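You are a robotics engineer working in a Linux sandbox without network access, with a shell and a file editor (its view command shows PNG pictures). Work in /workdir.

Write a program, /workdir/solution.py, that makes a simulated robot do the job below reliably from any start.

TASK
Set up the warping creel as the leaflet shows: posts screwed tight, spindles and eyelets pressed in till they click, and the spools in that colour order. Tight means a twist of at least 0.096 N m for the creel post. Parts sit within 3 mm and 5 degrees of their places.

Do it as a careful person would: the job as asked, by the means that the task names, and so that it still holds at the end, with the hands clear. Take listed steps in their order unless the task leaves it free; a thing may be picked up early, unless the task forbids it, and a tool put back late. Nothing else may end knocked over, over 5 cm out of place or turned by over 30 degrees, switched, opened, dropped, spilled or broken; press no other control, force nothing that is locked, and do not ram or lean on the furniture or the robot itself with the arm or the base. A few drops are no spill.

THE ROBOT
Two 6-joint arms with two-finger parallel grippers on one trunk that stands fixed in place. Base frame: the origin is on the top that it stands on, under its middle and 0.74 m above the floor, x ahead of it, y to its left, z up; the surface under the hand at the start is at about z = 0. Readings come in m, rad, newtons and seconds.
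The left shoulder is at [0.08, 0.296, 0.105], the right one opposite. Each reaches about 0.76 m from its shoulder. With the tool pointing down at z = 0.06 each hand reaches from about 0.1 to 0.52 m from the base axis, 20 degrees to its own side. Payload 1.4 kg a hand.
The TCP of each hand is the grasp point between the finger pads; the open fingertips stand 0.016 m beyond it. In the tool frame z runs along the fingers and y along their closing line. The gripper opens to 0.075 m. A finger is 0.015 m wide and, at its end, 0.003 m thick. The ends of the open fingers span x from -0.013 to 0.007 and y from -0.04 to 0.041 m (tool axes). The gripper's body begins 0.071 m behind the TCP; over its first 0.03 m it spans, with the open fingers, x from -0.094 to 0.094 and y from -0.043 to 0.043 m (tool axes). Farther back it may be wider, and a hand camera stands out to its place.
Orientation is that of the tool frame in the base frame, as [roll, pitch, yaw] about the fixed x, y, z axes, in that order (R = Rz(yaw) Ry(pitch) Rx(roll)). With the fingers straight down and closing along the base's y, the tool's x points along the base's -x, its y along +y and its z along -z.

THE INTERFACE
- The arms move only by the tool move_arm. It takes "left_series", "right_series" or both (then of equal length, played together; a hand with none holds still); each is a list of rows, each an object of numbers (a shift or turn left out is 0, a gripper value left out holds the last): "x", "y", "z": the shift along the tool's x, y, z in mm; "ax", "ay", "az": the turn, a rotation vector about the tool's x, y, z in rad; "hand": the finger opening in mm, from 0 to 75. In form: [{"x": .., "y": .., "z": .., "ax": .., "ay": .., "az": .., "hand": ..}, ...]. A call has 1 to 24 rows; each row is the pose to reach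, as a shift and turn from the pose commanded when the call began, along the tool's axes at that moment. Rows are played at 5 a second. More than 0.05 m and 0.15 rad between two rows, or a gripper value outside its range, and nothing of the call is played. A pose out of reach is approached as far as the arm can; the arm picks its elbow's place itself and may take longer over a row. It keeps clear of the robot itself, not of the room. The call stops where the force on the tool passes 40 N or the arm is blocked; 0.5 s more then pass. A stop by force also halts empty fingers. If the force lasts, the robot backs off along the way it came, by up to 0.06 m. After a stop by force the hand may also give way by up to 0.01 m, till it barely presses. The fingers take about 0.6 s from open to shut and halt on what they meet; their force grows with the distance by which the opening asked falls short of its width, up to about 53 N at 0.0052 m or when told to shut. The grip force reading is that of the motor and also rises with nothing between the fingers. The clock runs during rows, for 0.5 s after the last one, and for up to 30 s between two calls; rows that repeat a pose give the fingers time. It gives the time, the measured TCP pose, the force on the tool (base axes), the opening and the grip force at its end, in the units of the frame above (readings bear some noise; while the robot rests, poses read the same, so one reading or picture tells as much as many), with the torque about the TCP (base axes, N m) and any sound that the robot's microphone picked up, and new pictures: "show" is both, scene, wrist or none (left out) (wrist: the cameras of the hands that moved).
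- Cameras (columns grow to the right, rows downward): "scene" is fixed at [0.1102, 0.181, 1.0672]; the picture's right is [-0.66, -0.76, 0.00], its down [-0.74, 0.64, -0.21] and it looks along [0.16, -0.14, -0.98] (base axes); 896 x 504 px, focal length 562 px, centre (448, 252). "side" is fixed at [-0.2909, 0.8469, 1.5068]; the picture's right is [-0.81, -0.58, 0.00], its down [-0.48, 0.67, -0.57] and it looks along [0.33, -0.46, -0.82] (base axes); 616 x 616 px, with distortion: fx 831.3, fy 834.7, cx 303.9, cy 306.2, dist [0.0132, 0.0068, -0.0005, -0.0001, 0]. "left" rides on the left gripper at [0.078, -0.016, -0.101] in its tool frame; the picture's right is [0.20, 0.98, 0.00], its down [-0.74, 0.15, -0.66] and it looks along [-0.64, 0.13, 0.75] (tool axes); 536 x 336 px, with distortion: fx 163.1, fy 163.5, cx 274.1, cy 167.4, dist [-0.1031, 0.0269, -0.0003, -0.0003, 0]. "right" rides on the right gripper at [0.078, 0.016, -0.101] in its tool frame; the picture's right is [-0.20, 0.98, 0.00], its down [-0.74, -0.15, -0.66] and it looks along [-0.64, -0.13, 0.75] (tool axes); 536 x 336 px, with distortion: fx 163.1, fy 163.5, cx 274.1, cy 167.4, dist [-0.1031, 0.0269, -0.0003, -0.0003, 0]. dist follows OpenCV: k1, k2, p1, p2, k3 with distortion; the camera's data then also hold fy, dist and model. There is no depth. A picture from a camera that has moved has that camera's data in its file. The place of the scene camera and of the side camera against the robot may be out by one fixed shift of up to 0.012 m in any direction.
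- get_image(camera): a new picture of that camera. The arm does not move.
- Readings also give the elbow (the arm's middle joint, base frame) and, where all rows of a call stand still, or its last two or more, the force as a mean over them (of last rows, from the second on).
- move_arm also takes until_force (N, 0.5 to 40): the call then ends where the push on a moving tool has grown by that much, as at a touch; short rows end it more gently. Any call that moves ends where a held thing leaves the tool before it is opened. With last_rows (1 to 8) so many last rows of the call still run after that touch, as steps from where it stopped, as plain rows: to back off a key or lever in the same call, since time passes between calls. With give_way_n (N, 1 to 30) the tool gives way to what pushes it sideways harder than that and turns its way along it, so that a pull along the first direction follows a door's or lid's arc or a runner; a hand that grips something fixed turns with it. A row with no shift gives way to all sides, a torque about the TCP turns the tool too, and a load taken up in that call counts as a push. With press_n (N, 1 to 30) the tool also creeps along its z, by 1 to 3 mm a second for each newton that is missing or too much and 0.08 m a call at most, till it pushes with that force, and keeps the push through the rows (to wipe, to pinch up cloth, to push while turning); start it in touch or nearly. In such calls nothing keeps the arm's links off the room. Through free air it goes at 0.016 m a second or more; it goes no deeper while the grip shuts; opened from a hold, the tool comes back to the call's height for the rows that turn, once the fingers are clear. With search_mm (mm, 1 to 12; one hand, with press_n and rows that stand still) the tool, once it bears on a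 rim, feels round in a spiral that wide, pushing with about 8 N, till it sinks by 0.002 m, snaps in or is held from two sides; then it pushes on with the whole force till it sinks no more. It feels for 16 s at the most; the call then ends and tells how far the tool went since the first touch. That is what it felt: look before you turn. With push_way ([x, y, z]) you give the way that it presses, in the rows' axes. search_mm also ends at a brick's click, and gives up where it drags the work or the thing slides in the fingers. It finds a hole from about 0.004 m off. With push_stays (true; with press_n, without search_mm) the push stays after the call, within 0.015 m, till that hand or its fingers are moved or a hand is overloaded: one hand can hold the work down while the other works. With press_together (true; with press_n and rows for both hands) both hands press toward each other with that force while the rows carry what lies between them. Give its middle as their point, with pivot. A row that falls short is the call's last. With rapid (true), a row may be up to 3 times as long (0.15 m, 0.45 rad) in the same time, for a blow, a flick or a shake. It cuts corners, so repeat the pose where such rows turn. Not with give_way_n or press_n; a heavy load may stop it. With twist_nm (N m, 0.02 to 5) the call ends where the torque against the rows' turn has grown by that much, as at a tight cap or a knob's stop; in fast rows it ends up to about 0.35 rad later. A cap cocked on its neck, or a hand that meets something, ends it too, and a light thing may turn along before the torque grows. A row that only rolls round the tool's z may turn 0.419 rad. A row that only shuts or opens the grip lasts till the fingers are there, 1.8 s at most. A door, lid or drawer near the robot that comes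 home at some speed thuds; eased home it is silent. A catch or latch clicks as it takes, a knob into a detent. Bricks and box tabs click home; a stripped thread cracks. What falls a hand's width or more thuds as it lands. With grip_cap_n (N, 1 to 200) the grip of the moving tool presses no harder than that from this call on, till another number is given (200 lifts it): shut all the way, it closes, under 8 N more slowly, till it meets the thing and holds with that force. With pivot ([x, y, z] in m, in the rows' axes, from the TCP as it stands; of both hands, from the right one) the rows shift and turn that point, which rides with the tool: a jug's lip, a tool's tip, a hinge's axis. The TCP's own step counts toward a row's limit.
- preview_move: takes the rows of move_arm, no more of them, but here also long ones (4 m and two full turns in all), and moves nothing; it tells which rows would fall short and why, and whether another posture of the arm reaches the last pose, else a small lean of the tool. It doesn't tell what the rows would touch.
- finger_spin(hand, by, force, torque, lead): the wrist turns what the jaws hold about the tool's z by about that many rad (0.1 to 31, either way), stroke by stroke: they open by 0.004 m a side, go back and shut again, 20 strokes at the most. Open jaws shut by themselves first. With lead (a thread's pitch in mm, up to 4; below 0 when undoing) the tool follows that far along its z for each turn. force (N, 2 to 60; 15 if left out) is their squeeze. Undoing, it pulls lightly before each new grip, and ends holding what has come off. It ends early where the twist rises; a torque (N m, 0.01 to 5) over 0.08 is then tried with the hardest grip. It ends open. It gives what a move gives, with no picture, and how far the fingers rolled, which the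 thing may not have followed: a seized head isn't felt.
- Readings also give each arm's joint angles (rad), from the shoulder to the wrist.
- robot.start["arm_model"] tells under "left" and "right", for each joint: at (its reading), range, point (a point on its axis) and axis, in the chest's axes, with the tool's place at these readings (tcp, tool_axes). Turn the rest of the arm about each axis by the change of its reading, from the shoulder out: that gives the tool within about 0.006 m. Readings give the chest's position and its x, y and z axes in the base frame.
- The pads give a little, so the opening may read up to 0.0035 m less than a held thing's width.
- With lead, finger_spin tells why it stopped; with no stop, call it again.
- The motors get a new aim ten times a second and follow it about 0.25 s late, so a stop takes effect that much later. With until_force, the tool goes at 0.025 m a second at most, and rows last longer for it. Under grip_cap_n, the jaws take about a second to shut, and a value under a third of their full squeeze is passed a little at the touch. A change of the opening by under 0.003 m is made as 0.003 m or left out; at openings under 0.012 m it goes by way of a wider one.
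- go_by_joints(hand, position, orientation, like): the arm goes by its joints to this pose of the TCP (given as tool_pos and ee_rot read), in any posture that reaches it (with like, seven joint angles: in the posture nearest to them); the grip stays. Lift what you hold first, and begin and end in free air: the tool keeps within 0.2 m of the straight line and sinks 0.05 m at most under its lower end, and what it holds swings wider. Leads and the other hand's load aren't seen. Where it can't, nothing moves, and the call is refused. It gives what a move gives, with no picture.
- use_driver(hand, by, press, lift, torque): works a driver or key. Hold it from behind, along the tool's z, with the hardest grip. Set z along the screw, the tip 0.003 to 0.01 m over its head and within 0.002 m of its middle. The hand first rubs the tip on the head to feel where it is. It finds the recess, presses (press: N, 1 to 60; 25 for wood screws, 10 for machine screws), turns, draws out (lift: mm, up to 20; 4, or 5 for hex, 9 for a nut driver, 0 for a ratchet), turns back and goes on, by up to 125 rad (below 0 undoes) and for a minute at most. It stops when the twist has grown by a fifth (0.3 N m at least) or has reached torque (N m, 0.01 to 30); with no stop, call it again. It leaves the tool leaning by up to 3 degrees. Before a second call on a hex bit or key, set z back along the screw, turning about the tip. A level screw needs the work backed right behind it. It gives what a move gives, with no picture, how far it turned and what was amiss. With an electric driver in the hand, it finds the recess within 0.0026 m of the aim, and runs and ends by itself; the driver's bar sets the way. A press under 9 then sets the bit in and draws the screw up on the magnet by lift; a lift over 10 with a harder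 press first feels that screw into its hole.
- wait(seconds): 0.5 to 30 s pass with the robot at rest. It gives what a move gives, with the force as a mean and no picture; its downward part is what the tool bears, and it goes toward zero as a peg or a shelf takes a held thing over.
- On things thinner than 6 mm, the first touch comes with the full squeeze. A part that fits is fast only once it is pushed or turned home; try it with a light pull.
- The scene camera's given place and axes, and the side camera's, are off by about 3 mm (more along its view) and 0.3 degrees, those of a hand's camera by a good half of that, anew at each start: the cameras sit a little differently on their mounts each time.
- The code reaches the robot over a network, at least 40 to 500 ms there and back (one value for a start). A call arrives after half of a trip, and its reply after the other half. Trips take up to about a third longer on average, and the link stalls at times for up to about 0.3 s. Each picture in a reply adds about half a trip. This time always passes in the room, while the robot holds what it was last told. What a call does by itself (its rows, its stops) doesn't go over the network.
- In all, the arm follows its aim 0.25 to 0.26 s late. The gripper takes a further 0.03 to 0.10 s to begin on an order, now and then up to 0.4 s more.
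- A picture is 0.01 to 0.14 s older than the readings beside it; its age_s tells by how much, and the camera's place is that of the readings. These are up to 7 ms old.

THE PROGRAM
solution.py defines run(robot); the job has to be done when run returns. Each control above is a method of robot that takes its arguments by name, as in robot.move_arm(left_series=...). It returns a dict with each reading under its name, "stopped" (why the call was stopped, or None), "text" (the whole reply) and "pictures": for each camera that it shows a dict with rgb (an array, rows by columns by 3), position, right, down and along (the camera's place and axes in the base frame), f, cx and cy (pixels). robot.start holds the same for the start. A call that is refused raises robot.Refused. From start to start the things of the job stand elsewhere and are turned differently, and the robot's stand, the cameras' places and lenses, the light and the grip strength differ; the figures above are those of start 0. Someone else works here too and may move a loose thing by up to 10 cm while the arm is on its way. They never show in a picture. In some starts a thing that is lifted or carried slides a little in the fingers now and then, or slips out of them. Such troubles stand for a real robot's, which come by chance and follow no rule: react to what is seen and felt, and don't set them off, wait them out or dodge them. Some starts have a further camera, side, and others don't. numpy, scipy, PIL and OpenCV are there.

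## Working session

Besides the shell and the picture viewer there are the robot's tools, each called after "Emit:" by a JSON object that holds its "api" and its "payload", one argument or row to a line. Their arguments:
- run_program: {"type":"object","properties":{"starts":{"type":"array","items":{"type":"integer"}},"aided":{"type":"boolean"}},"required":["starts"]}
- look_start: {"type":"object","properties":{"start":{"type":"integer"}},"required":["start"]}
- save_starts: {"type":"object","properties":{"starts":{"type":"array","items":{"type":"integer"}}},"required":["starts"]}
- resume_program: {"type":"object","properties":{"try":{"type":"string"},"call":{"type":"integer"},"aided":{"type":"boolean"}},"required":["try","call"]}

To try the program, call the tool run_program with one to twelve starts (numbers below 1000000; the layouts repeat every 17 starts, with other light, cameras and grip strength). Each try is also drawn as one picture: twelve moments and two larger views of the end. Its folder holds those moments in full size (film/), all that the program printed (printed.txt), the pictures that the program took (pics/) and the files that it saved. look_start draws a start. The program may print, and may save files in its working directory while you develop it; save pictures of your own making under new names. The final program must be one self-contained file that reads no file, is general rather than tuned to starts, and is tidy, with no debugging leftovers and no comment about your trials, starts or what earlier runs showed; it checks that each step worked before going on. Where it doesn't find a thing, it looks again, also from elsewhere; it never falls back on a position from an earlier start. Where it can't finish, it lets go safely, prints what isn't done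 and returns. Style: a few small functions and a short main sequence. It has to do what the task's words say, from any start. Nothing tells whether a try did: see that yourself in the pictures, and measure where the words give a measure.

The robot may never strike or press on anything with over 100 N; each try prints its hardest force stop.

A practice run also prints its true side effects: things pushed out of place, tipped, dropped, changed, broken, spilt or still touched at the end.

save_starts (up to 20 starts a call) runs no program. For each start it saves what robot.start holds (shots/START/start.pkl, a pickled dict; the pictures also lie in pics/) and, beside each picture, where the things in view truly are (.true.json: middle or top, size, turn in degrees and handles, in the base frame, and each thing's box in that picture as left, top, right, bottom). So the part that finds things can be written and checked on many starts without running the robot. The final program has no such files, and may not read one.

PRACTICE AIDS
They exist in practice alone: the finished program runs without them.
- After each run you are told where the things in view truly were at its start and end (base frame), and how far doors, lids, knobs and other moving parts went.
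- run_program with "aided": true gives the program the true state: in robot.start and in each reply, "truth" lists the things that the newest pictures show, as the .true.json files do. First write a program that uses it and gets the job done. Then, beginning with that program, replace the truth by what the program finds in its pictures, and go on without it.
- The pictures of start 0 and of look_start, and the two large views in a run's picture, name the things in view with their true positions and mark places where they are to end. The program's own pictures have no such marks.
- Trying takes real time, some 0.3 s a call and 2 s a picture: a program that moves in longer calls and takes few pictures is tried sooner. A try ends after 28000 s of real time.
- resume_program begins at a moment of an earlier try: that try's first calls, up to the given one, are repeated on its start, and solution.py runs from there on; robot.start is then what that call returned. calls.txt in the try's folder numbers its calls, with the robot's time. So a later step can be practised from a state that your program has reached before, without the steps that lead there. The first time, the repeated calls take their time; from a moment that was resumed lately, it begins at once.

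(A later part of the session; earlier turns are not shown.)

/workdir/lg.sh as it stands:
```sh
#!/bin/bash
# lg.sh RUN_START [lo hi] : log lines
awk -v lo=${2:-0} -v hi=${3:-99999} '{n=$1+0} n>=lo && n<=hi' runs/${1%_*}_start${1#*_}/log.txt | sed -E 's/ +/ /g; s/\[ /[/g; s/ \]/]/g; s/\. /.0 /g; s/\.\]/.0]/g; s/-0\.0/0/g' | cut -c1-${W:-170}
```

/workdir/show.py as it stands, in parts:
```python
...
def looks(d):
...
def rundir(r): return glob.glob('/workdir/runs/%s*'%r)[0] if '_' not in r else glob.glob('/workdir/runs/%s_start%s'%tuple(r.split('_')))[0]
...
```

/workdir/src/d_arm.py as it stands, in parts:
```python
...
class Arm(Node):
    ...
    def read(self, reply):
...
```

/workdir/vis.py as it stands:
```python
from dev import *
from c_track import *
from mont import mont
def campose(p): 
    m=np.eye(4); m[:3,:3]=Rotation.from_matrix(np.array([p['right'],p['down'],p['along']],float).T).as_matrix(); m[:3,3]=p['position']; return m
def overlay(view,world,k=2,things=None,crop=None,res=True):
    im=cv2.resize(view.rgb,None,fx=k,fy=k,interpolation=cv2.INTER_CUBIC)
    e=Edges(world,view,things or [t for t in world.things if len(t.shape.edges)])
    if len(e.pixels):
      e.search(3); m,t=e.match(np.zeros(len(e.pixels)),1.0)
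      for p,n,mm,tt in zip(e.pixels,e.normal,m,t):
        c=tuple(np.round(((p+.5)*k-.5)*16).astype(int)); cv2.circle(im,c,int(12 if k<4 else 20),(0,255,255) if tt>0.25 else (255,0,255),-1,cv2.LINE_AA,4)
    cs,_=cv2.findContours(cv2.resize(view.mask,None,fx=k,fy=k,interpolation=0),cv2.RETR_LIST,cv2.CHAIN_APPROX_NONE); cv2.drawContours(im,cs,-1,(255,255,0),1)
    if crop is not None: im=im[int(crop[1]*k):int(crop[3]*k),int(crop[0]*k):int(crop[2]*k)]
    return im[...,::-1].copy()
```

```bash
cd /workdir; cat src/b_shape.py | head -130; cat devrun.py lc.sh; cat t4.py
```

```text
from a_geo import *

# ---------------------------------------------------------------- shapes of the things

PALETTE = {'table': (70, 95, 75), 'cherry': (172, 98, 55), 'birch': (178, 152, 108), 'china': (215, 205, 195),
           'label': (205, 192, 165), 'hole': (40, 25, 15), 'blue': (35, 68, 140), 'white': (195, 180, 145),
           'red': (160, 35, 25), 'yellow': (205, 150, 20), 'steel': (105, 100, 92), 'unknown': (0, 0, 0)}
COLOUR = {name: i for i, name in enumerate(PALETTE)}
ROW = (0.099, 0.033, -0.033, -0.099)
POST_ROW = (0.142, -0.142)
BASE_TOP, POST_HEIGHT, RAIL_HEIGHT, TRAY_FLOOR = 0.034, 0.149, 0.02, 0.008


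class Shape:
    """Solid boxes and rods (about the z axis), with the edges that show in a picture."""

    def __init__(self, colour, spacing=4 * MM, steel_below=-np.inf):
        self.colour, self.spacing, self.seen, self.steel_below = COLOUR[colour], spacing, colour != 'unknown', steel_below
        self.boxes, self.rods, self.edges = [], [], np.zeros((0, 13))

    def edge(self, points, tangent, face_a, face_b, mark=-1):
        rows = np.hstack(np.broadcast_arrays(points, tangent, face_a, face_b))
        self.edges = np.vstack([self.edges, np.c_[rows, np.full(len(rows), mark)]])

    def line(self, a, b, face_a, face_b, mark=-1):
        n = max(2, int(norm(b - a) / self.spacing))
        self.edge(a + (b - a) * ((np.arange(n) + 0.5) / n)[:, None], unit(b - a), face_a, face_b, mark)

    def outline(self, lo, hi, z, mark=-1, side=0):
        corners = np.array([[lo[0], lo[1], z], [hi[0], lo[1], z], [hi[0], hi[1], z], [lo[0], hi[1], z]])
        for a, b in zip(corners, np.roll(corners, -1, 0)):
            outward = np.cross(unit(b - a), Z)
            self.line(a, b, outward if side else Z, side * Z if side else Z, mark)
        return corners

    def box(self, lo, hi, solid=True, seen=True):
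        if solid:
            self.boxes.append(np.array([lo, hi], float))
        if seen:
            self.outline(lo, hi, hi[2], side=1)
            for corner in self.outline(lo, hi, lo[2], side=-1):
                sign = np.sign(corner - np.add(lo, hi) / 2)
                self.line(corner, corner + Z * (hi[2] - lo[2]), X * sign, Y * sign)
        return self

    def circle(self, centre, radius, side=0, mark=-1):
        n = int(np.clip(4 * np.pi * radius / self.spacing, 12, 28))
        out = np.array([heading(a) for a in np.arange(n) * 2 * np.pi / n])
        self.edge(centre + radius * out, np.cross(Z, out), out if side else Z, side * Z if side else Z, mark)

    def rod(self, z0, z1, radius, bevel=0.0):
        self.rods.append(np.array([z0, z1, radius, bevel]))
        self.circle(z0 * Z, radius - bevel, side=-1)
        self.circle(z1 * Z, radius - bevel, side=1)
        return self

    def holes(self, places, z, radius):
        for x, y in places:
            self.circle(np.array([x, y, z - 0.3 * MM]), radius, mark=COLOUR['hole'])
        return self

    def flanks(self, eye):
        """Edge points where the rods turn away from an eye at this place."""
        rows = [self.edges[:0]]
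        for z0, z1, radius, bevel in self.rods:
            n = max(2, int((z1 - z0) / self.spacing))
            heights = np.interp((np.arange(n) + 0.5) / n, [0, 1], [z0 + bevel, z1 - bevel])
            swing = np.arccos(min(1, radius / max(np.hypot(eye[0], eye[1]), 1e-9)))
            for sign in (1, -1):
                out = heading(np.arctan2(eye[1], eye[0]) + sign * swing)
                rows.append(np.c_[radius * out + heights[:, None] * Z,
                                  np.tile(np.r_[Z, unit(eye * [1, 1, 0]), out, -1], (n, 1))])
        return np.vstack(rows)

    def edges_from(self, eye):
        """Edge points that face an eye at this place: point, tangent, two face normals and mark."""
        rows = np.vstack([self.edges, self.flanks(eye)])
        sight = unit(eye - rows[:, :3])
        return rows[np.maximum((sight * rows[:, 6:9]).sum(1), (sight * rows[:, 9:12]).sum(1)) > 0.12]

    @cached_property
    def sketch(self):
        """A few points of the outline as seen from along x; each tangent is as long as the piece that it stands for."""
        rows = np.vstack([self.edges, self.flanks(9 * X)])
        if self.rods:
            rows = rows[self.distance(rows[:, :3] + MM * (rows[:, 6:9] + rows[:, 9:12])) > 0]
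            rows[:, 3:6] *= np.where(rows[:, 5:6] == 0, np.hypot(rows[:, :1], rows[:, 1:2]).clip(0, 0.02) * 0.3 / self.spacing, 1)
        every = len(rows) // 70 + 1
        rows[:, 3:6] *= every * self.spacing
        return rows[::every]

    @cached_property
    def core(self):
        """A few points well inside the rods."""
        return np.array([Z * (z0 + share * (z1 - z0)) + 0.55 * radius * heading(8 * share + i)
                         for i, (z0, z1, radius, _) in enumerate(self.rods) for share in (0.2, 0.5, 0.8)])

    def distance(self, p):
        """Signed distance of points from the solid."""
        best = np.full(p.shape[:-1], 9.0)
        for lo, hi in self.boxes:
            d = np.maximum(lo - p, p - hi)
            best = np.minimum(best, norm(np.maximum(d, 0), axis=-1) + np.minimum(d.max(-1), 0))
        for z0, z1, radius, _ in self.rods:
            a, b = np.hypot(p[..., 0], p[..., 1]) - radius, np.maximum(z0 - p[..., 2], p[..., 2] - z1)
            best = np.minimum(best, np.hypot(np.maximum(a, 0), np.maximum(b, 0)) + np.minimum(np.maximum(a, b), 0))
        return best

    def entry(self, eye, rays, skin=0.0):
        """How far rays from an eye run till they enter the solid less its skin; inf if they miss."""
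        best = np.full(len(rays), np.inf)
        rays = np.where(np.abs(rays) < 1e-9, 1e-9, rays)
        for lo, hi in self.boxes:
            a, b = (lo + skin - eye) / rays, (hi - skin - eye) / rays
            near, far = np.minimum(a, b).max(1), np.maximum(a, b).min(1)
            best = np.where((near < far) & (near > 0), np.minimum(best, near), best)
        for z0, z1, radius, bevel in self.rods:
            flat = rays[:, 0] ** 2 + rays[:, 1] ** 2
            middle = -(rays[:, :2] @ eye[:2]) / flat
            square = middle ** 2 - (eye[:2] @ eye[:2] - (radius - skin - bevel * (skin > 0)) ** 2) / flat
            half = np.sqrt(np.maximum(square, 0))
            a, b = (z0 + skin - eye[2]) / rays[:, 2], (z1 - skin - eye[2]) / rays[:, 2]
            near, far = np.maximum(middle - half, np.minimum(a, b)), np.minimum(middle + half, np.maximum(a, b))
            best = np.where((near < far) & (near > 0), np.minimum(best, near), best)
        return best

    @cached_property
    def balls(self):
        """Balls (x, y, z, radius) that roughly fill the solid."""
        balls = [(*point, 0) for point in self.edges[::2, :3]]
"""dev only: runs the job with logging and checkpoints"""
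import os; os.environ['OMP_NUM_THREADS']='1'; os.environ['OPENBLAS_NUM_THREADS']='1'
import sys,pickle,time,traceback,shutil
if not os.path.exists('src'): shutil.copytree('/workdir/src','src',ignore=shutil.ignore_patterns('__pycache__'))
sys.path[:0]=[os.path.abspath('src'),'/workdir']
from i_main import *
import g_look,h_skill
cv2.setNumThreads(1)
np.set_printoptions(precision=1,suppress=True,linewidth=170)
def extra(r): return [l[:160] for l in r['text'].split('\n') if l.strip() and not l.startswith(('t:','left_','right_','chest','left joints','right joints','stops so far'))]
class Rec:
    now=None
    def __init__(s,robot): s.real=robot; s.start=robot.start; s.n=0; s.t=0; s.last=None; Rec.now=s
    def __getstate__(s): return dict(n=s.n,t=s.t,start=None,last=None)
    def __getattr__(s,k):
        if k.startswith('__') or k=='real': raise AttributeError(k)
        f=getattr(s.real,k)
        if k=='Refused': return f
        def g(**kw):
            s.n+=1; r=s.last=f(**kw); s.t=r.get('t',s.t); e=extra(r) if k!='get_image' else []
            if e: log('   !!',e)
            return r
        return g
def log(*w):
    with open('log.txt','a') as f: print('%4d %4.0f'%(Rec.now.n,Rec.now.t),*w,file=f)
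_call=Arm.call
def call(arm,aims,opening=None,**o):
    q0=arm.q; ok=_call(arm,aims,opening,**o)
    with open('moves.pkl','ab') as f: pickle.dump(dict(n=Rec.now.n,side=arm.side,q0=q0,q=arm.q,aims=inverse(np.array(aims),arm.side),way=arm.way,ok=ok,held=arm.held and arm.held.kind,lag=arm.lag,force=arm.force,
       who=[f.name for f in traceback.extract_stack()[-7:-1]]),f)
    return ok
Arm.call=call
import a_geo; a_geo.log.out=log
import zlib,io
class Slim(pickle.Pickler):
    def persistent_id(s,o):
        if isinstance(o,Shape): return ('shape',[k for k,v in SHAPES.items() if v is o][0])
        if isinstance(o,Rec): return ('rec',)
        if isinstance(o,dict) and 'text' in o: return ('reply',o.get('text'))
        if isinstance(o,np.ndarray) and o.ndim==2 and o.shape[0]==o.shape[1]>100 and o.dtype==float: return ('cov',o.astype(np.float32))
def snap(shop,n):
    os.makedirs('st',exist_ok=True); b=io.BytesIO(); Slim(b).dump(shop); open('st/%d.z'%n,'wb').write(zlib.compress(b.getvalue(),1))
_look=Shop.look
def look(shop,arm=None,picture=None):
    before=[(t.kind,t.pose) for t in shop.seen]; snap(shop,Rec.now.n+(picture is None))
    v=_look(shop,arm,picture); R=Rec.now
    rec=dict(n=R.n,name=arm.side if arm else 'scene',pose=v.pose,focal=v.focal,centre=v.centre,dist=v.dist,mask=np.packbits(v.mask>0),size=v.mask.shape,fitted=v.fitted,
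      things=[(t.kind,t.pose,t.trust,v.tally.get(t),t.parent.__class__.__name__ if t.parent is None else (t.parent.kind or 'hand')) for t in shop.seen],before=before,
      hands=[(a.hand.pose,a.opening,a.q) for a in shop.arms],truth=(R.last or {}).get('truth'))
    with open('looks.pkl','ab') as f: pickle.dump(rec,f)
    if not v.fitted and v.tally: log('   unfitted look',rec['name'])
    return v
Shop.look=look; View.fitted=False
def save(name,shop,seats):
    pickle.dump((shop,seats),open('ck%s.pkl'%name,'wb')); log('CHECKPOINT',name,'cpu %.0f'%time.process_time())
def load(path):
    shop,seats=pickle.load(open(path,'rb'))
    for t in shop.nodes:
        if t.kind: t.shape=SHAPES[t.kind]
    return shop,seats
def job(robot,resume=None,upto=99,skip=()):
    seats=[]
    if resume:
        shop,seats=load('/workdir/runs/'+resume); shop.robot.real=robot; Rec.now=shop.robot
    else: shop=Shop(Rec(robot))
    try:
        if not resume: seats=seats_of(shop.base,survey(shop)); save('s',shop,seats)
        for i,seat in enumerate(seats[:upto]):
            if not seat.done and i not in skip: mount(shop,seat); save(i,shop,seats)
        log('ALL DONE')
    except Exception:
        log(traceback.format_exc()); print('FAILED',sys.exc_info()[1]); save('x',shop,seats)
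    clear_hands(shop); log('end cpu %.0f'%time.process_time())
#!/bin/bash
# compact log
W=${W:-120} ./lg.sh "$@" | grep -v -E "${X:-locate|push}" | sed -E 's/^ ?[0-9]+ [0-9]+ (near|sink|push)/\1/; s/^ ?([0-9]+) [0-9]+ unfitted look (.).*/U\1\2/; s/^ ?([0-9]+) [0-9]+ /\1 /' | awk '{ if ($1=="near"||$1=="sink"||$1=="push"||$1 ~ /^U[0-9]/) printf " | %s", $0; else printf "\n%s", $0}' | cut -c1-${C:-330}; echo
from show import *
import re
np.set_printoptions(precision=1,suppress=True,linewidth=170)
for run in sys.argv[1:]:
    d=rundir(run); B=None; first=True; R=None; acc=[]
    txt=open(d+'/log.txt').read().split('\n')
    for r in looks(d):
        T=r['truth'] or []
        for t in T:
            if t['name']=='creel base': B=pose(np.array(t['centre'])*[1,1,0],Z*(t['yaw']+90)*DEG)
        b=[t[1] for t in r['things'] if t[0]=='base']
        H=[t for t in r['things'] if t[4]=='hand' and t[0]=='eyelet']
        if H and H[0][1][2,3]>.2 and H[0][1][2,2]>.9:
            t=H[0]; b=b[0]; c=apply(inv(b)@t[1],Z*-.001); U=[u for u in T if u['name']=='guide eyelet']
            if not U: continue
            u=min(U,key=lambda u:norm(apply(inv(B),u['centre'])-c)); e=b[:3,:3]@(c-apply(inv(B),u['centre']))
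            hand=min((h[0] for h in r['hands']),key=lambda h:norm(h[:3,3]-t[1][:3,3]))
            if norm(e)<.02: acc.append((r['n'],e/MM,hand[:3,:3].T@e/MM,twist(inv(hand)@t[1])/spread(*[1]*6),u['tilt'],hand[:3,2]))
        elif acc:
            n0,n1=acc[0][0],acc[-1][0]; L=[l for l in txt if l[:4].strip().isdigit() and n0<=int(l[:4])<=n1+4]
            h=sum(' hover ' in l for l in L); ok=any(' down ' in l for l in L)
            k=acc[1:5] or acc
            print(run,n0,'OK ' if ok else 'BAD','%2d'%(h-1),'world',np.mean([a[1] for a in k],0),'tool',np.mean([a[2] for a in k],0),'z',acc[0][5],'in hand',k[0][3][[0,2,4]],'tilt',acc[0][4],acc[-1][4]); acc=[]
```

```bash
cd /workdir; export OMP_NUM_THREADS=1; X=zzz ./lc.sh 022_55 0 2000 | head -30; echo; X='push|near|sink|hover|seen|slide' C=200 ./lc.sh 022_51 250 2000 | head -70
```

```text
5 locate base [292.5 612.5 0.0] [0.0 0.0 1.0] 23 0.33
5 locate spindle board [311.8 458.6 0.0] [0.0 0.0 1.0] 59 0.79
5 locate spool board [292.5 -156.9 0.0] [0.0 0.0 1.0] 49 0.60
14 front 4.250920981306743 4.237248709337083
14 Traceback (most recent call last):
 File "/workdir/devrun.py", line 66, in job
 if not resume: seats=seats_of(shop.base,survey(shop)); save('s',shop,seats)
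 ~~~~~~^^^^^^
 File "/workdir/runs/022_start55/src/g_look.py", line 215, in survey
 find_front(shop, views)
 ~~~~~~~~~~^^^^^^^^^^^^^
 File "/workdir/runs/022_start55/src/g_look.py", line 182, in find_front
 need(abs(front - back) > 0.2, "the base's label is not to be seen")
 ~~~~^^^^^^^^^^^^^^^^^^^^^^^^^^^^^^^^^^^^^^^^^^^^^^^^^^^^^^^^^^^^^^^
 File "/workdir/runs/022_start55/src/g_look.py", line 19, in need
 raise Snag(complaint)
g_look.Snag: the base's label is not to be seen

14 CHECKPOINT x cpu 10
15 end cpu 10



251 locate spindle [234.9 224.0 15.7] [-1.0 0.1 -0.1] 58 0.77
251 spindle [197.4 225.6 11.0] left merit 12.9 [9.2 0.0 42.6 0 -115.0 0] 
255 !! ["left hand out of reach, approached as far as the arm can: row 4 (row 4: the arm would meet the robot's bod
255 SNAG the hand stopped short of the spindle
263 locate spindle [468.4 372.9 26.1] [1.0 0.0 -0.2] 42 0.60
263 spindle [505.4 374.5 20.4] left merit 11.6 [-7.0 0.0 30.0 0.0 75.0 0.0] rest
267 reached [-1.4 -0.3 -1.5] [6.9 0.4 2.2]
268 gripped 10.7 [-1.4 -0.9 -1.4 -0.2 -0.1 0.3]
281 locate spindle [353.4 510.8 14.4] [-0.6 0.8 -0.1] 57 0.73
281 spindle [331.8 542.2 8.8] left merit 14.3 [-11.8 0.0 36.1 0.0 110.0 0.0] 
285 reached [0.2 0.0 -0.2] [-1.9 -0.8 0.4]
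286 gripped 10.7 [0.2 0.3 -0.9 -0.1 -0.1 -0.2]
303 down [0.3 0.1 2.6] [-0.3 -8.3 0.0]
307 seated [0 0.0 1.7 -0.3 0 0.0] 2
316 press left lean 13 [0.0 6.8 6.0 -1.0 0.0 -0.4]
319 !! ['heard: snap']
322 CHECKPOINT 2 cpu 91
327 locate spindle [206.3 311.8 30.1] [-1.0 0 -0.3] 25 0.36
327 lost spindle -22.995150703732072
327 locate spindle [183.6 363.0 19.8] [-0.9 0.0 0.3] 24 0.36
327 spindle [168.0 310.6 19.7] left merit 8.9 [11.5 0.0 31.8 0.0 -60.0 0.0] rest
332 reached [-1.2 0.2 -0.5] [-0.8 0.9 1.3]
333 gripped 0.0 [-8.5 -4.2 0.7 1.1 -1.8 -0.6]
333 SNAG the fingers missed the spindle
340 locate spindle [204.3 362.0 35.5] [-0.9 0.0 -0.3] 26 0.37
340 lost spindle -4.696807320370162
340 locate spindle [206.7 312.7 29.0] [-1.0 0.2 -0.2] 26 0.43
344 locate spindle [235.3 224.1 14.2] [-1.0 0.0 0] 54 0.71
344 spindle [197.1 225.5 11.1] left merit 11.5 [7.7 0.0 38.7 0 -95.0 0] rest
348 reached [-1.5 -0.4 -0.1] [1.0 -1.5 2.1]
349 gripped 10.7 [-2.0 1.2 -0.2 -0.1 -0.6 0.1]
362 locate spindle [145.3 100.4 14.6] [0.4 0.9 -0.1] 53 0.71
362 spindle [162.5 134.2 10.4] left merit 14.9 [-8.4 0.0 21.4 0.0 120.0 0.0] 
367 reached [0.2 -0.1 -0.2] [-0.3 0.9 2.5]
368 gripped 10.7 [0.2 0.1 -0.5 0.3 -0.2 0.5]
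385 down [-0.6 1.0 3.3] [-2.6 0.8 2.6]
389 seated [0 0.1 2.5 -0.1 0.0 0] 2
397 press left lean 12 [0.0 7.7 6.2 0.4 0.1 -0.3]
400 !! ['heard: snap']
403 CHECKPOINT 3 cpu 123
407 locate spindle [210.3 310.9 30.1] [-1.0 0.2 -0.2] 26 0.40
407 spindle [176.1 318.6 19.5] left merit 3.4 [11.5 0.0 31.8 0.0 -60.0 0.0] rest
411 reached [-7.7 -2.7 6.7] [2.7 0.7 5.7]
414 reached [-8.2 -6.2 7.2] [1.4 0.5 6.1]
417 reached [3.2 2.9 11.0] [4.8 2.3 13.1]
418 SNAG the fingers do not get round the spindle
422 locate spindle [207.1 365.6 28.8] [-1.0 0 -0.2] 24 0.36
422 lost spindle -4.791704947531549
422 locate spindle [205.9 304.2 33.0] [-0.9 0.1 -0.3] 25 0.35
422 spindle [169.1 364.0 19.7] left merit 10.6 [10.3 0.0 55.9 0 -105.0 0] 
424 !! ["left hand out of reach, approached as far as the arm can: row 23 (row 23: the arm would meet the robot's b
424 SNAG there is no way to the spindle
432 locate spindle [309.7 450.7 22.4] [1.0 0.0 -0.1] 20 0.45
436 locate spindle [207.5 364.0 29.1] [-1.0 0 -0.2] 24 0.37
436 spindle [170.1 362.4 20.2] left merit 10.8 [8.0 0.0 38.0 0 -90.0 0] rest
441 reached [-0.1 1.2 -0.4] [-0.2 1.2 1.3]
442 gripped 10.5 [-3.0 1.9 0.2 -0.7 -0.8 0.3]
454 locate spindle [155.8 530.0 14.3] [-1.0 0.2 -0.1] 55 0.78
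458 locate spindle [156.1 529.3 15.2] [-1.0 0.3 -0.1] 61 0.81
458 spindle [119.9 538.9 10.7] left merit 14.4 [-11.8 0.0 36.1 0.0 110.0 0.0] 
463 reached [-0.8 -0.4 -0.2] [0.2 0.1 1.7]
464 gripped 10.7 [0.6 -0.8 -0.9 0 -0.3 0.1]
481 down [-0.1 0.1 1.6] [-2.1 -4.1 2.8]
485 seated [0.1 0.1 1.5 -0.1 0.0 0] 2
493 press left lean 10 [0.0 8.7 6.0 0.9 -2.1 0.2]
496 !! ['heard: snap']
499 CHECKPOINT 4 cpu 164
503 locate spindle [212.7 317.7 22.3] [0 1.0 -0.1] 9 0.42
505 locate spindle [172.0 294.3 61.1] [-1.0 0.2 -0.2] 16 0.60
```

```bash
cd /workdir; cat show.py | head -70; cat st.py; ls runs | tail -30; df -h /workdir | tail -1
```

```text
"""show.py RUN call... [-z kind] : overlays of recorded looks"""
import sys,glob,pickle; sys.path[:0]=['/workdir','/workdir/src']
from c_track import *
from vis import overlay
from mont import mont
def looks(d):
    out=[]
    with open(d+'/looks.pkl','rb') as f:
        while True:
            try: out.append(pickle.load(f))
            except EOFError: break
    fs=sorted((f for f in glob.glob(d+'/pics/*.png') if not f.split('/')[-1].startswith('000')),key=lambda f:int(f.split('/')[-1].split('_')[0]))
    real=[r for r in out if r['n']>0]
    for r,f in zip(real[::-1],fs[::-1]): r['file']=f
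    for r in out: r.setdefault('file',d+'/pics/000_scene.png')
    return out
def rundir(r): return glob.glob('/workdir/runs/%s*'%r)[0] if '_' not in r else glob.glob('/workdir/runs/%s_start%s'%tuple(r.split('_')))[0]
def rebuild(d,rec):
    w=World(); f=rec['file']
    v=View(dict(rgb=cv2.imread(f)[...,::-1].copy(),f=rec['focal'][0],fy=rec['focal'][1],cx=rec['centre'][0]+.5,cy=rec['centre'][1]+.5,dist=rec['dist']),Node(w,rec['pose']),np.unpackbits(rec['mask'])[:np.prod(rec['size'])].reshape(rec['size']))
    for t in rec['things']: Node(w,t[1],kind=t[0])
    return w,v
if __name__=='__main__':
    a=sys.argv[1:]; opt={}
    for k in('-z','-k','-c','-r','-w'):
        if k in a: i=a.index(k); opt[k]=a[i+1]; del a[i:i+2]
    d=rundir(a[0]); L=looks(d); want=[]
    for x in a[1:]:
        lo,hi=(x.split('-')*2)[:2] if '-' in x else (x,x); want+=[r for r in L if int(lo)<=r['n']<=int(hi)]
    ims=[]
    for r in want:
        w,v=rebuild(d,r); k=float(opt.get('-k',1.5 if r['name']!='scene' else .9)); crop=None
        if '-z' in opt:
            z=opt['-z']
            if ',' in z: p=np.array(list(map(float,z.split(','))))/1000
            else: p=[apply(t[1],Z*SHAPES[t[0]].bounds[0,2]) for t in r['things'] if t[4]=='hand'][0]
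            c=v.project(p); h=int(opt.get('-w',45)); c=np.clip(c,h,np.array(r['size'][::-1])-h); crop=[*(c-h),*(c+h)]; k=float(opt.get('-k',4))
        ims.append(overlay(v,w,k,crop=crop))
        if '-r' in opt: im=cv2.resize(v.rgb,None,fx=k,fy=k,interpolation=cv2.INTER_CUBIC)[...,::-1]; ims[-1]=im if crop is None else im[int(crop[1]*k):int(crop[3]*k),int(crop[0]*k):int(crop[2]*k)]
        print(r['n'],r['name'],r['fitted'],' '.join('%s:%.0f/%.0f'%(t[0][:3],t[3][1],t[3][0]) for t in r['things'] if t[3] is not None and t[3][0]>3))
    mont(ims,int(opt.get('-c',4 if '-z' in opt else 2)),'/workdir/v/m.png',labels=['%d %s'%(r['n'],r['name']) for r in want])
"""load the state before look n of a run, with its picture"""
import sys,pickle,zlib,io; sys.path[:0]=['/workdir','/workdir/src']
from show import *
from h_skill import *
np.set_printoptions(precision=1,suppress=True,linewidth=170)
class U(pickle.Unpickler):
    def persistent_load(s,p): return SHAPES[p[1]] if p[0]=='shape' else p[1].astype(float) if p[0]=='cov' else dict(text=p[1]) if p[0]=='reply' else None
def state(d,n): return U(io.BytesIO(zlib.decompress(open('%s/st/%d.z'%(d,n),'rb').read()))).load()
def picture(rec): return dict(rgb=cv2.imread(rec['file'])[...,::-1].copy(),f=rec['focal'][0],fy=rec['focal'][1],cx=rec['centre'][0]+.5,cy=rec['centre'][1]+.5,dist=rec['dist'])
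def relook(s,rec): return s.look(None if rec['name']=='scene' else s.arms[rec['name']=='right'],picture(rec))
016_start25
016_start26
016_start27
016_start28
016_start29
016_start31
016_start32
016_start33
017_start34
017_start39
017_start40
017_start45
018_start34
019_start34
019_start39
019_start40
019_start45
020_start34
021_start34
021_start39
021_start44
021_start45
022_start51
022_start52
022_start53
022_start55
022_start56
022_start57
022_start58
022_start59
/dev/vda        252G  5.1G   77G   7% /
```

```bash
cd /workdir; export OMP_NUM_THREADS=1; python show.py 022_55 0 3 5 -c 2; cp v/m.png v/a.png; python show.py 022_51 327 407 503 505 -c 2; cp v/m.png v/b.png;  X='push|near|sink|hover|seen|slide' C=200 ./lc.sh 022_51 503 2000 | head -40
```

```text
327 left True bas:9/28 spi:122/158 rai:40/69 pos:10/16 spi:11/21 spi:2/7 spi:7/47 spi:6/42
407 left True bas:11/32 spi:125/165 rai:32/45 spi:17/37 spi:6/29
503 left True bas:4/11 spi:80/113 rai:58/93 spi:19/33
505 scene True bas:48/111 spi:115/229 spo:93/191 lab:17/21 rai:98/122 pos:11/29 pos:9/28 blu:17/28 red:12/28 yel:16/26 whi:13/25 spi:15/28 spi:13/28 spi:13/27

503 locate spindle [212.7 317.7 22.3] [0 1.0 -0.1] 9 0.42
505 locate spindle [172.0 294.3 61.1] [-1.0 0.2 -0.2] 16 0.60
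510 locate spindle [207.2 299.2 29.9] [-0.9 0.2 -0.3] 38 0.40
514 locate spindle [203.8 307.0 36.7] [-0.9 0.1 -0.3] 23 0.34
514 SNAG the spindle cannot be grasped
518 locate spindle [208.5 299.9 29.7] [-1.0 0.2 -0.3] 24 0.36
518 spindle [171.1 308.2 19.6] left merit 1.7 [10.7 0.0 14.9 0.0 -50.0 0.0] rest
522 reached [-1.5 -0.4 4.0] [0.6 -0.5 3.5]
525 reached [0.4 1.5 1.4] [0.4 0.0 5.7]
526 gripped 0.0 [-2.5 -2.5 2.1 0.7 -0.9 -0.5]
526 SNAG the fingers missed the spindle
532 locate spindle [292.9 450.4 21.9] [1.0 -0.1 0.1] 17 0.40
534 locate spindle [168.1 299.7 49.3] [-1.0 0.2 -0.1] 17 0.68
539 locate spindle [174.1 309.2 13.6] [-0.9 0.1 0.4] 39 0.38
545 locate spindle [241.1 451.3 24.9] [1.0 0.0 -0.1] 17 0.38
547 locate spindle [167.3 296.7 59.5] [-1.0 0.2 -0.2] 16 0.63
551 locate spindle [173.2 307.3 20.2] [-0.9 0.1 0.3] 46 0.45
556 locate spindle [471.1 264.2 22.3] [-1.0 0 -0.1] 13 0.42
558 locate spindle [168.5 300.3 45.0] [-1.0 0.2 0] 19 0.64
563 locate spindle [206.7 302.2 31.4] [-0.9 0.2 -0.3] 36 0.36
567 locate spindle [205.2 300.9 29.1] [-0.9 0.2 -0.3] 21 0.32
569 locate spindle [168.6 301.2 45.7] [-1.0 0.1 0] 19 0.64
573 locate spindle [173.6 307.6 16.2] [-0.9 0.1 0.4] 39 0.37
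577 locate spindle [204.7 302.8 30.4] [-1.0 0.2 -0.3] 23 0.36
582 locate spindle [173.8 308.9 15.3] [-0.9 0.0 0.4] 26 0.34
587 locate spindle [503.5 295.4 22.0] [-0.1 1.0 0.0] 15 0.44
589 locate spindle [169.2 302.1 44.2] [-1.0 0.1 0] 18 0.61
593 locate spindle [207.4 304.3 28.9] [-1.0 0.1 -0.2] 38 0.39
597 locate spindle [246.2 450.5 21.7] [1.0 -0.1 0.2] 14 0.48
597 SNAG no spindle can be made out
599 locate spindle [168.7 301.4 45.9] [-1.0 0.1 0] 18 0.63
604 locate spindle [206.5 301.6 30.6] [-0.9 0.2 -0.3] 35 0.35
609 locate spindle [173.6 309.0 12.6] [-0.9 0.1 0.4] 30 0.38
614 locate spindle [205.6 306.4 29.6] [-1.0 0.1 -0.3] 24 0.35
618 locate spindle [173.9 309.3 13.8] [-0.9 0.2 0.4] 23 0.32
622 locate spindle [386.1 449.4 22.0] [1.0 0 0.1] 16 0.38
624 locate spindle [168.8 301.1 44.9] [-1.0 0.1 0] 19 0.64
628 locate spindle [174.5 308.8 16.5] [-0.9 0.0 0.4] 42 0.39
633 locate spindle [174.0 309.6 12.6] [-0.9 0 0.4] 27 0.35Traceback (most recent call last):
  File "/workdir/show.py", line 38, in <module>
    ims.append(overlay(v,w,k,crop=crop))
               ~~~~~~~^^^^^^^^^^^^^^^^^
  File "/workdir/vis.py", line 8, in overlay
    e=Edges(world,view,things or [t for t in world.things if len(t.shape.edges)])
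  File "/workdir/src/c_track.py", line 262, in __init__
    rows, owner = np.vstack(rows), np.array(owner, int)
                  ~~~~~~~~~^^^^^^
    return _nx.concatenate(arrs, 0, dtype=dtype, casting=casting)
           ~~~~~~~~~~~~~~~^^^^^^^^^^^^^^^^^^^^^^^^^^^^^^^^^^^^^^^
ValueError: need at least one array to concatenate
```

View /workdir/v/b.png

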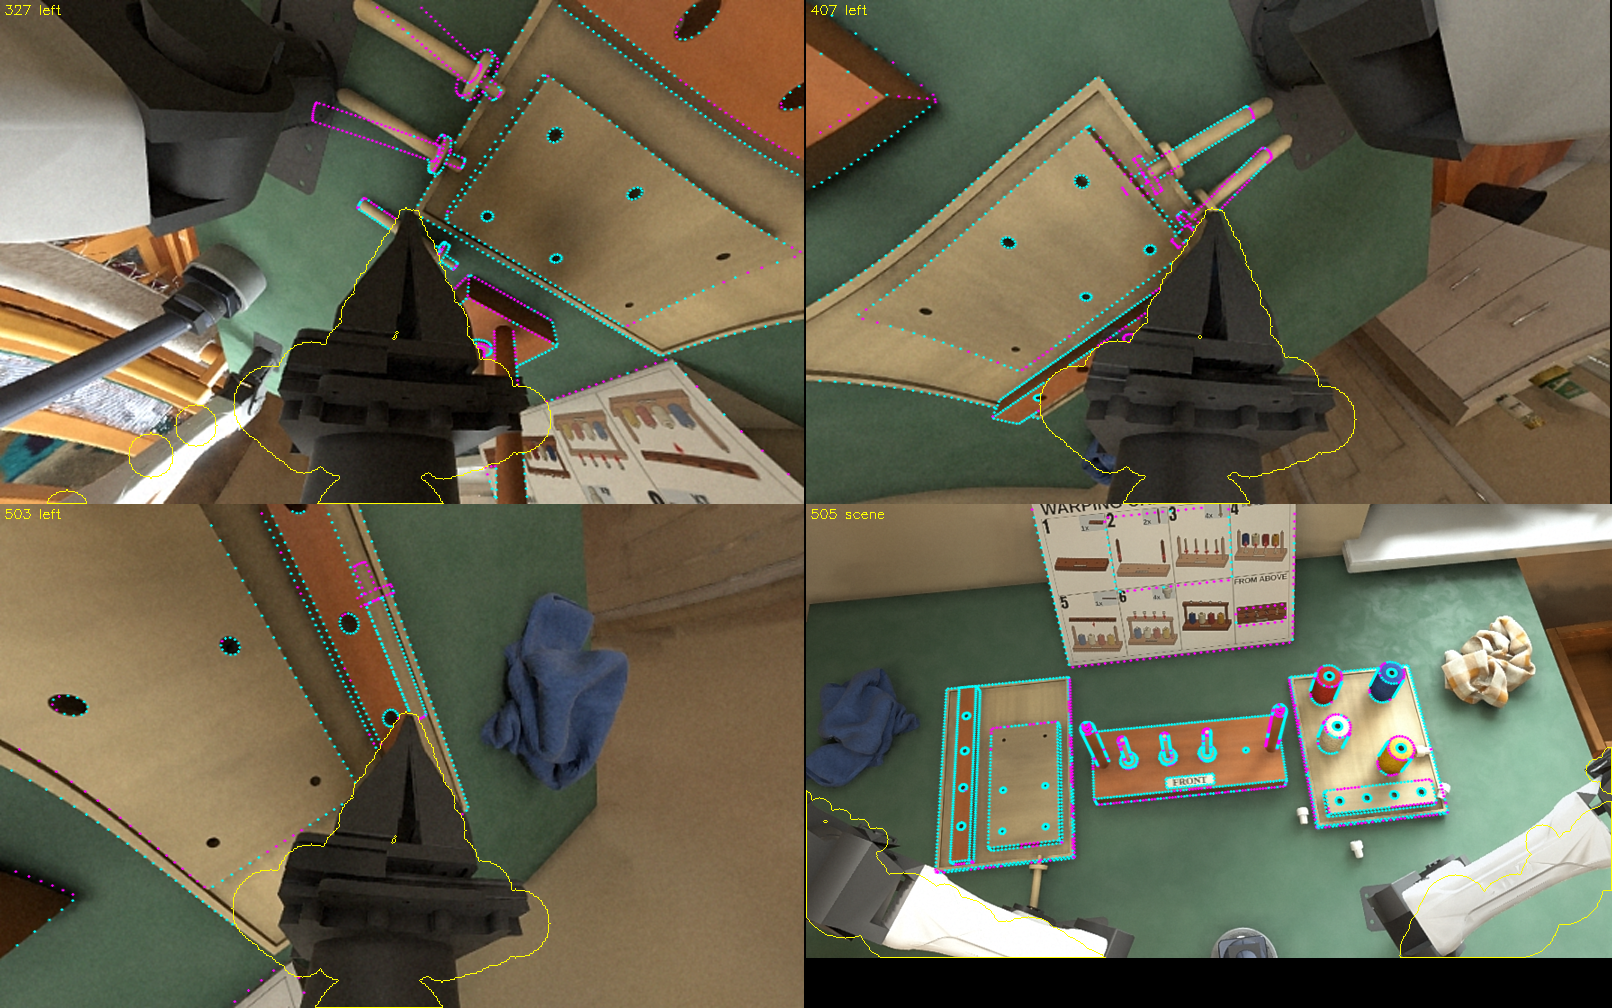

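```bash
cd /workdir; ls runs/022_start55 runs/022_start55/pics | head -40; python - <<'E'
import json,glob
for s in (51,55):
    d='runs/022_start%d'%s
    print(open(d+'/printed.txt').read()[-300:])
E
```

```text
runs/022_start55:
calls.txt
ckx.pkl
film
film.png
log.txt
looks.pkl
moves.pkl
pics
printed.txt
solution.py
src
st

runs/022_start55/pics:
000_left.json
000_left.png
000_right.json
000_right.png
000_scene.json
000_scene.png
000_side.json
000_side.png
006_scene.json
006_scene.png
009_right.json
009_right.png
013_left.json
013_left.png
016_left.json
016_left.png
019_left.json
019_left.png
FAILED the spindle cannot be grasped

FAILED the base's label is not to be seen
```

```bash
cd /workdir; export OMP_NUM_THREADS=1; python - <<'E'
from show import *
d=rundir('022_51'); L=looks(d)
for n in (0,251,327,407,505,510,514,526,539):
    r=[r for r in L if r['n']>=n and r['truth']][0]
    print(r['n'],[(np.round(np.array(t['centre'])*1000).astype(int).tolist(),t.get('tilt'),t.get('yaw')) for t in r['truth'] if 'spindle' in t['name'] and 'board' not in t['name'] and t['centre'][2]<.06])
print([ (t['name'],t['centre'],t['size']) for t in r['truth'] if 'board' in t['name'] or 'base' in t['name']])
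E
sed -n 130,219p src/b_shape.py
python - <<'E'
import cv2,numpy as np
a=cv2.imread('runs/022_start55/pics/000_scene.png');b=cv2.imread('runs/022_start55/pics/006_scene.png')
cv2.imwrite('v/a.png',np.hstack([a,b]))
E
```

```text
5 [([152, 308, 11], 96, 86.0), ([508, 374, 19], 95, -67.0), ([198, 225, 11], 95, -96.0), ([148, 362, 11], 96, 86.0)]
251 [([152, 308, 11], 96, 86.0), ([508, 374, 19], 95, -67.0), ([198, 225, 11], 95, -96.0), ([148, 362, 11], 96, 86.0)]
327 [([152, 308, 11], 96, 86.0), ([198, 225, 11], 95, -96.0), ([148, 362, 11], 96, 86.0)]
407 [([151, 321, 12], 96, 77.0), ([148, 362, 11], 96, 86.0)]
505 [([145, 311, 11], 96, 80.0)]
510 [([145, 311, 11], 96, 80.0)]
514 [([145, 311, 11], 96, 80.0)]
530 [([140, 313, 11], 96, 81.0)]
539 [([140, 313, 11], 96, 81.0)]
[('spindle board', [0.357, 0.36, 0.014], [0.22, 0.33, 0.028])]
        balls = [(*point, 0) for point in self.edges[::2, :3]]
        for z0, z1, radius, _ in self.rods:
            if z1 - z0 > 2 * radius:
                balls += [(0, 0, z, radius) for z in np.linspace(z0 + radius, z1 - radius, int((z1 - z0) / radius))]
        return np.array(balls)

    @cached_property
    def bounds(self):
        return np.array([f(np.vstack(self.boxes + [[[-r, -r, a], [r, r, b]] for a, b, r, _ in self.rods]), 0)
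                         for f in (np.min, np.max)])


def tray_shape(half_length, block, holes, hole_radius):
    shape, (a, b), rim, top = Shape('birch', 6 * MM), (half_length, 0.11), 0.005, 0.012
    shape.box((-a, -b, 0), (a, b, top), solid=False).box((-a, -b, 0), (a, b, TRAY_FLOOR), seen=False)
    for lo, hi in (((-a, -b), (rim - a, b)), ((a - rim, -b), (a, b)), ((-a, -b), (a, rim - b)), ((-a, b - rim), (a, b))):
        shape.box((*lo, 0), (*hi, top), seen=False)
    return shape.box(*block).holes(holes, block[1][2], hole_radius)


def base_shape():
    shape = Shape('cherry', 5 * MM).box((-0.06, -0.16, 0), (0.06, 0.16, BASE_TOP))
    return shape.holes([(0, y) for y in ROW], BASE_TOP, 0.004).holes([(0, y) for y in POST_ROW], BASE_TOP, 0.0034)


def label_shape():
    shape, lo, hi = Shape('label', 5 * MM), (-0.0548, -0.04, BASE_TOP), (-0.0366, 0.04, BASE_TOP + 0.0008)
    shape.box(lo, hi, seen=False).outline(lo, hi, hi[2])
    return shape


def leaflet_shape():
    shape = Shape('label', 12 * MM)
    shape.box((0, -0.21, 0), (0.002, 0.21, 0.297), seen=False)
    for left, right, low, high in ((0.21, -0.21, 0, 0.297), (0.1008, -0.1008, 0.138, 0.2666), (-0.1046, -0.196, 0.046, 0.08)):
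        corners = np.array([(0, left, low), (0, right, low), (0, right, high), (0, left, high)])
        for a, b in zip(corners, np.roll(corners, -1, 0)):
            shape.line(a, b, -X, -X)
    return shape


POST_PLACES = ((0.045, 0), (0.045, -0.07))
SPINDLE_PLACES = tuple((x, y) for x in (-0.115, -0.045) for y in (0, -0.07))
EYELET_PLACES = tuple((-0.105, y) for y in (-0.069, -0.023, 0.023, 0.069))
SHAPES = {
    'base': base_shape(),
    'label': label_shape(),
    'spindle board': tray_shape(0.165, ((-0.14, -0.092, TRAY_FLOOR), (0.07, 0.022, 0.028)), SPINDLE_PLACES, 0.0043),
    'spool board': tray_shape(0.14, ((-0.125, -0.09, TRAY_FLOOR), (-0.085, 0.09, 0.026)), EYELET_PLACES, 0.0065),
    'rail': Shape('cherry').box((-0.156, -0.015, 0), (0.156, 0.015, RAIL_HEIGHT))
                           .holes([(x, 0) for x in ROW], RAIL_HEIGHT, 0.0059),
    'post': Shape('cherry', steel_below=-0.0011).rod(-0.011, -0.001, 0.003).rod(-0.001, POST_HEIGHT, 0.0099).rod(POST_HEIGHT, 0.161, 0.0045),
    'spindle': Shape('birch', 3 * MM).rod(-0.017, 0, 0.004).rod(0, 0.005, 0.014).rod(0.005, 0.093, 0.006),
    'eyelet': Shape('china', 2 * MM).rod(-0.014, 0, 0.006).rod(0, 0.012, 0.0095),
    'leaflet': leaflet_shape(),
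    'wall': Shape('unknown').box((0.15, -1, 0), (0.5, 1, 1), seen=False),
    'unseen': Shape('unknown').box((0.2, -1, 0), (1, 1, 0.2), seen=False).box((0.48, -1, 0), (1, 1, 0.3), seen=False)
                              .box((0.58, -1, 0), (1, 1, 1), seen=False),
    'mast': Shape('unknown').rod(0, 0.045, 0.075).rod(0, 1, 0.045),
    'foot': Shape('unknown').box((-0.055, -0.115, 0), (0.055, 0.115, 0.037), seen=False).rod(0, 0.165, 0.057),
    **{colour: Shape(colour).rod(0, 0.072, 0.023, 0.002).holes([(0, 0)], 0.072, 0.007)
       for colour in ('blue', 'white', 'red', 'yellow')},
}


def finger_balls():
    """Balls (x, y, z, radius) that fill one finger, y counted from its pad."""
    balls, z = [], 0.0135
    while z > -0.066:
        radius = np.interp(z, [-0.06, 0.015], [0.0115, 0.0017])
        lo = np.interp(z, [-0.066, -0.05, -0.035, 0.015], [-0.096, -0.07, -0.052, -0.009]) + radius
        hi = 0.006 - radius
        balls += [(x, radius + 0.055 * (0.015 - z), z, radius) for x in np.linspace(lo, hi, 2 + int((hi - lo) / (1.6 * radius + MM)))]
        z -= 1.3 * radius + MM
    return np.array(balls)


FINGER = finger_balls()
PALM = np.array([(x, y, -0.083, 0.012) for x in np.linspace(-0.086, -0.004, 5) for y in np.linspace(-0.038, 0.038, 5)]
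                + [(x, y, -0.072, 0.011) for x in (-0.008, -0.04, -0.07) for y in np.linspace(-0.03, 0.03, 4)]
                + [(-0.044, 0, z, 0.032) for z in (-0.11, -0.135, -0.16)] + [(-0.08, 0, -0.11, 0.022)]
                + [(x, 0, -0.123 + 0.13 * x, 0.013) for x in np.linspace(-0.005, 0.065, 5)])
LINK_BALLS = {1: np.array([(0, 0, z, 0.045) for z in np.linspace(0.08, 0.264, 4)]),
              2: np.array([(0.245 * t, 0, 0.06, 0.04) for t in np.linspace(0, 1, 6)]),
              3: np.array([(0.035, 0, 0.03, 0.045), (0.074, 0, 0.06, 0.04), (0.074, 0, 0, 0.036)])}


def hand_balls(side, opening):
    finger = FINGER + [0, opening / 2, 0, 0]
    return np.vstack([finger, finger * [1, -1, 1, 1], PALM, [0.086, -0.017 if side == 'left' else 0.017, -0.11, 0.018]])
```

View /workdir/v/a.png

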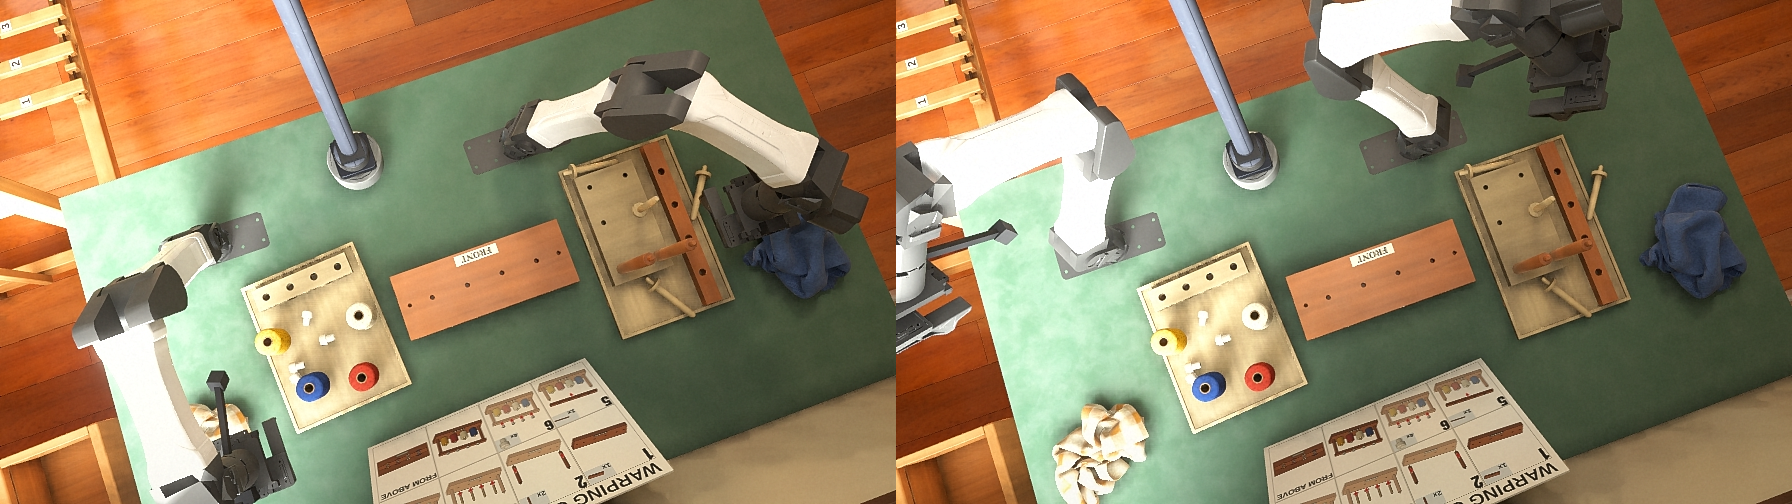

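```bash
cd /workdir; export OMP_NUM_THREADS=1; python t4.py 022_52 022_53 022_56 022_57 022_58 022_59 | cut -c1-190; X='push|near|sink|seen|slide|locate' C=150 ./lc.sh 022_52 673 760 | head -40
```

```text
022_52 725 BAD 12 world [ 1.6 -0.   1. ] tool [-1.1 -1.5  0.3] z [ 0.3  0.9 -0.2] in hand [   5.1   12.8 -101.1] tilt 2 2
022_52 854 BAD 12 world [-1.6 -0.1  0.6] tool [-0.6  0.4 -1.6] z [0.9 0.3 0. ] in hand [  0.4   6.5 -90. ] tilt 9 9
022_52 976 OK   3 world [0.7 0.1 1.3] tool [-1.3 -0.5  0.4] z [ 0.7  0.8 -0.1] in hand [  2.4   7.6 -95. ] tilt 5 3
022_52 1046 BAD 12 world [2.3 1.2 1.8] tool [-2.3  0.8  2.1] z [ 1.   0.2 -0.2] in hand [   3.3    9.7 -100.8] tilt 4 8
022_53 777 BAD 12 world [-0.1 -2.1 -0.7] tool [-1.5  1.5 -0.5] z [ 0.5  0.5 -0.7] in hand [ -8.   14.4 135.1] tilt 5 5
022_53 889 OK   1 world [ 1.3 -0.5  0.4] tool [-0.7 -0.9  0.9] z [ 0.9  0.3 -0.3] in hand [   4.3    9.7 -107.4] tilt 3 2
022_53 954 BAD 12 world [ 1.3 -0.3  0.3] tool [-0.6 -0.7  1. ] z [ 0.9  0.3 -0.3] in hand [   1.9   11.7 -108.2] tilt 2 2
022_53 1051 OK   5 world [ 1.2 -2.4  0.5] tool [-0.7 -2.6  0.6] z [ 0.9  0.2 -0.3] in hand [   4.3   12.2 -106.6] tilt 3 3
022_56 690 BAD 12 world [ 1.2  0.5 -0.4] tool [0.4 0.5 1.2] z [1. 0. 0.] in hand [  2.7   7.6 -89.8] tilt 8 2
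022_56 786 BAD 12 world [ 1.6  0.2 -0.5] tool [ 0.5 -0.1  1.6] z [1.  0.2 0. ] in hand [  4.7   7.6 -90. ] tilt 2 1
022_56 880 BAD 12 world [2.1 1.2 0.9] tool [-1.1 -1.2  1.9] z [ 0.5  0.9 -0.1] in hand [  3.6   8.9 -96.2] tilt 0 4
022_56 991 OK   8 world [2.4 3.3 0.2] tool [-2.6 -1.2  2.9] z [ 0.3  0.7 -0.6] in hand [   3.8   15.7 -128.7] tilt 5 0
022_56 1073 BAD 12 world [1.4 0.3 0.8] tool [-1.  -0.9  1. ] z [ 0.6  0.8 -0.2] in hand [   2.7   10.5 -101.7] tilt 5 8
022_56 1171 OK   1 world [2.  0.  0.8] tool [-0.7 -0.7  1.9] z [ 0.9  0.3 -0. ] in hand [  1.7   6.5 -89.3] tilt 1 3
022_56 1216 OK   6 world [1.5 2.2 0.7] tool [-2.3  0.7  1.5] z [ 0.6  0.5 -0.6] in hand [   2.6   16.3 -130.7] tilt 4 1
022_56 1287 OK   3 world [ 0.1  0.3 -1.8] tool [1.8 0.2 0.2] z [ 0.9  0.3 -0. ] in hand [  3.4   9.2 -90.2] tilt 18 18
022_57 744 OK   3 world [ 1.   0.6 -1.7] tool [1.6 0.9 0.9] z [ 0.9 -0.3 -0.1] in hand [  3.7   6.6 -96.2] tilt 11 8
022_57 835 OK   1 world [1.  0.7 0.3] tool [-0.4 -0.3  1.1] z [ 0.6  0.8 -0.1] in hand [  5.2  10.  -96.8] tilt 3 3
022_57 881 OK   1 world [0.4 0.  0.6] tool [-0.6  0.  -0.4] z [ 0.3  0.  -0.9] in hand [   0.3   18.4 -160.9] tilt 1 2
022_57 949 OK   2 world [-0.5  0.9  0.1] tool [-0.1  0.5  0.9] z [-0.  1.  0.] in hand [  3.5   9.1 -89.6] tilt 10 9
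022_58 778 BAD  0 world [ 1.8 -3.7 -0.5] tool [ 0.5 -4.1  0.3] z [ 0.9  0.4 -0.1] in hand [  2.8   8.9 -96. ] tilt 5 5
022_59 681 OK   1 world [0.4 0.1 0.2] tool [-0.4  0.1  0.3] z [ 0.9 -0.  -0.4] in hand [   2.4   13.1 -113.3] tilt 6 4
022_59 730 OK   6 world [0.2 0.7 0.5] tool [-0.8 -0.   0.3] z [ 0.2  0.8 -0.5] in hand [   3.8   11.6 -117.8] tilt 13 9
022_59 800 OK   1 world [ 0.9 -0.3  1.5] tool [-1.5 -0.3  0.8] z [ 1. -0. -0.] in hand [  0.8   8.7 -92.1] tilt 1 2
022_59 840 OK   1 world [ 0.7 -1.   0.5] tool [ 0.2 -0.7 -1.1] z [ 0.   0.8 -0.6] in hand [   4.5   13.2 -129.2] tilt 3 2

673 seated [0.4 0.0 0.9 0 -0.3 0.0] 2
673 CHECKPOINT 10 cpu 195 | U688r
714 eyelet [223.9 -73.3 17.1] right merit 9.2 [-11.4 0.0 7.5 0.0 100.0 0.0] 
718 reached [0.1 -0.1 0.3] [1.2 -0.9 1.9]
719 gripped 17.8 [0.0 -0.6 0.1 0 -0.1 0.1]
726 hover 0 0 [-3.4 0.0 34.5] in hand [5.1 -0.3 12.8 0 -101.1 -0.2]
729 hover 0 1 [-0.4 -0.9 20.5] in hand [5.2 -0.3 12.9 0 -100.6 -0.2]
733 hover 0 2 [-0.2 -0.2 22.0] in hand [5.3 -0.3 13.0 0 -100.1 -0.2]
738 hover 0 3 [0.5 0.3 23.6] in hand [5.3 -0.3 13.0 -0.1 -99.0 -0.2]
743 hover 0 4 [0.3 -0.3 21.9] in hand [5.5 -0.4 12.9 -0.1 -98.3 -0.2]
748 hover 0 5 [0.3 0.4 20.7] in hand [5.5 -0.4 12.7 -0.1 -98.1 -0.2]
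754 hover 0 6 [0.1 -0.1 16.9] in hand [5.4 -0.4 12.7 -0.1 -99.2 -0.3]
759 hover 0 7 [0.0 1.1 18.0] in hand [5.5 -0.4 12.7 -0.1 -99.4 -0.3]
```

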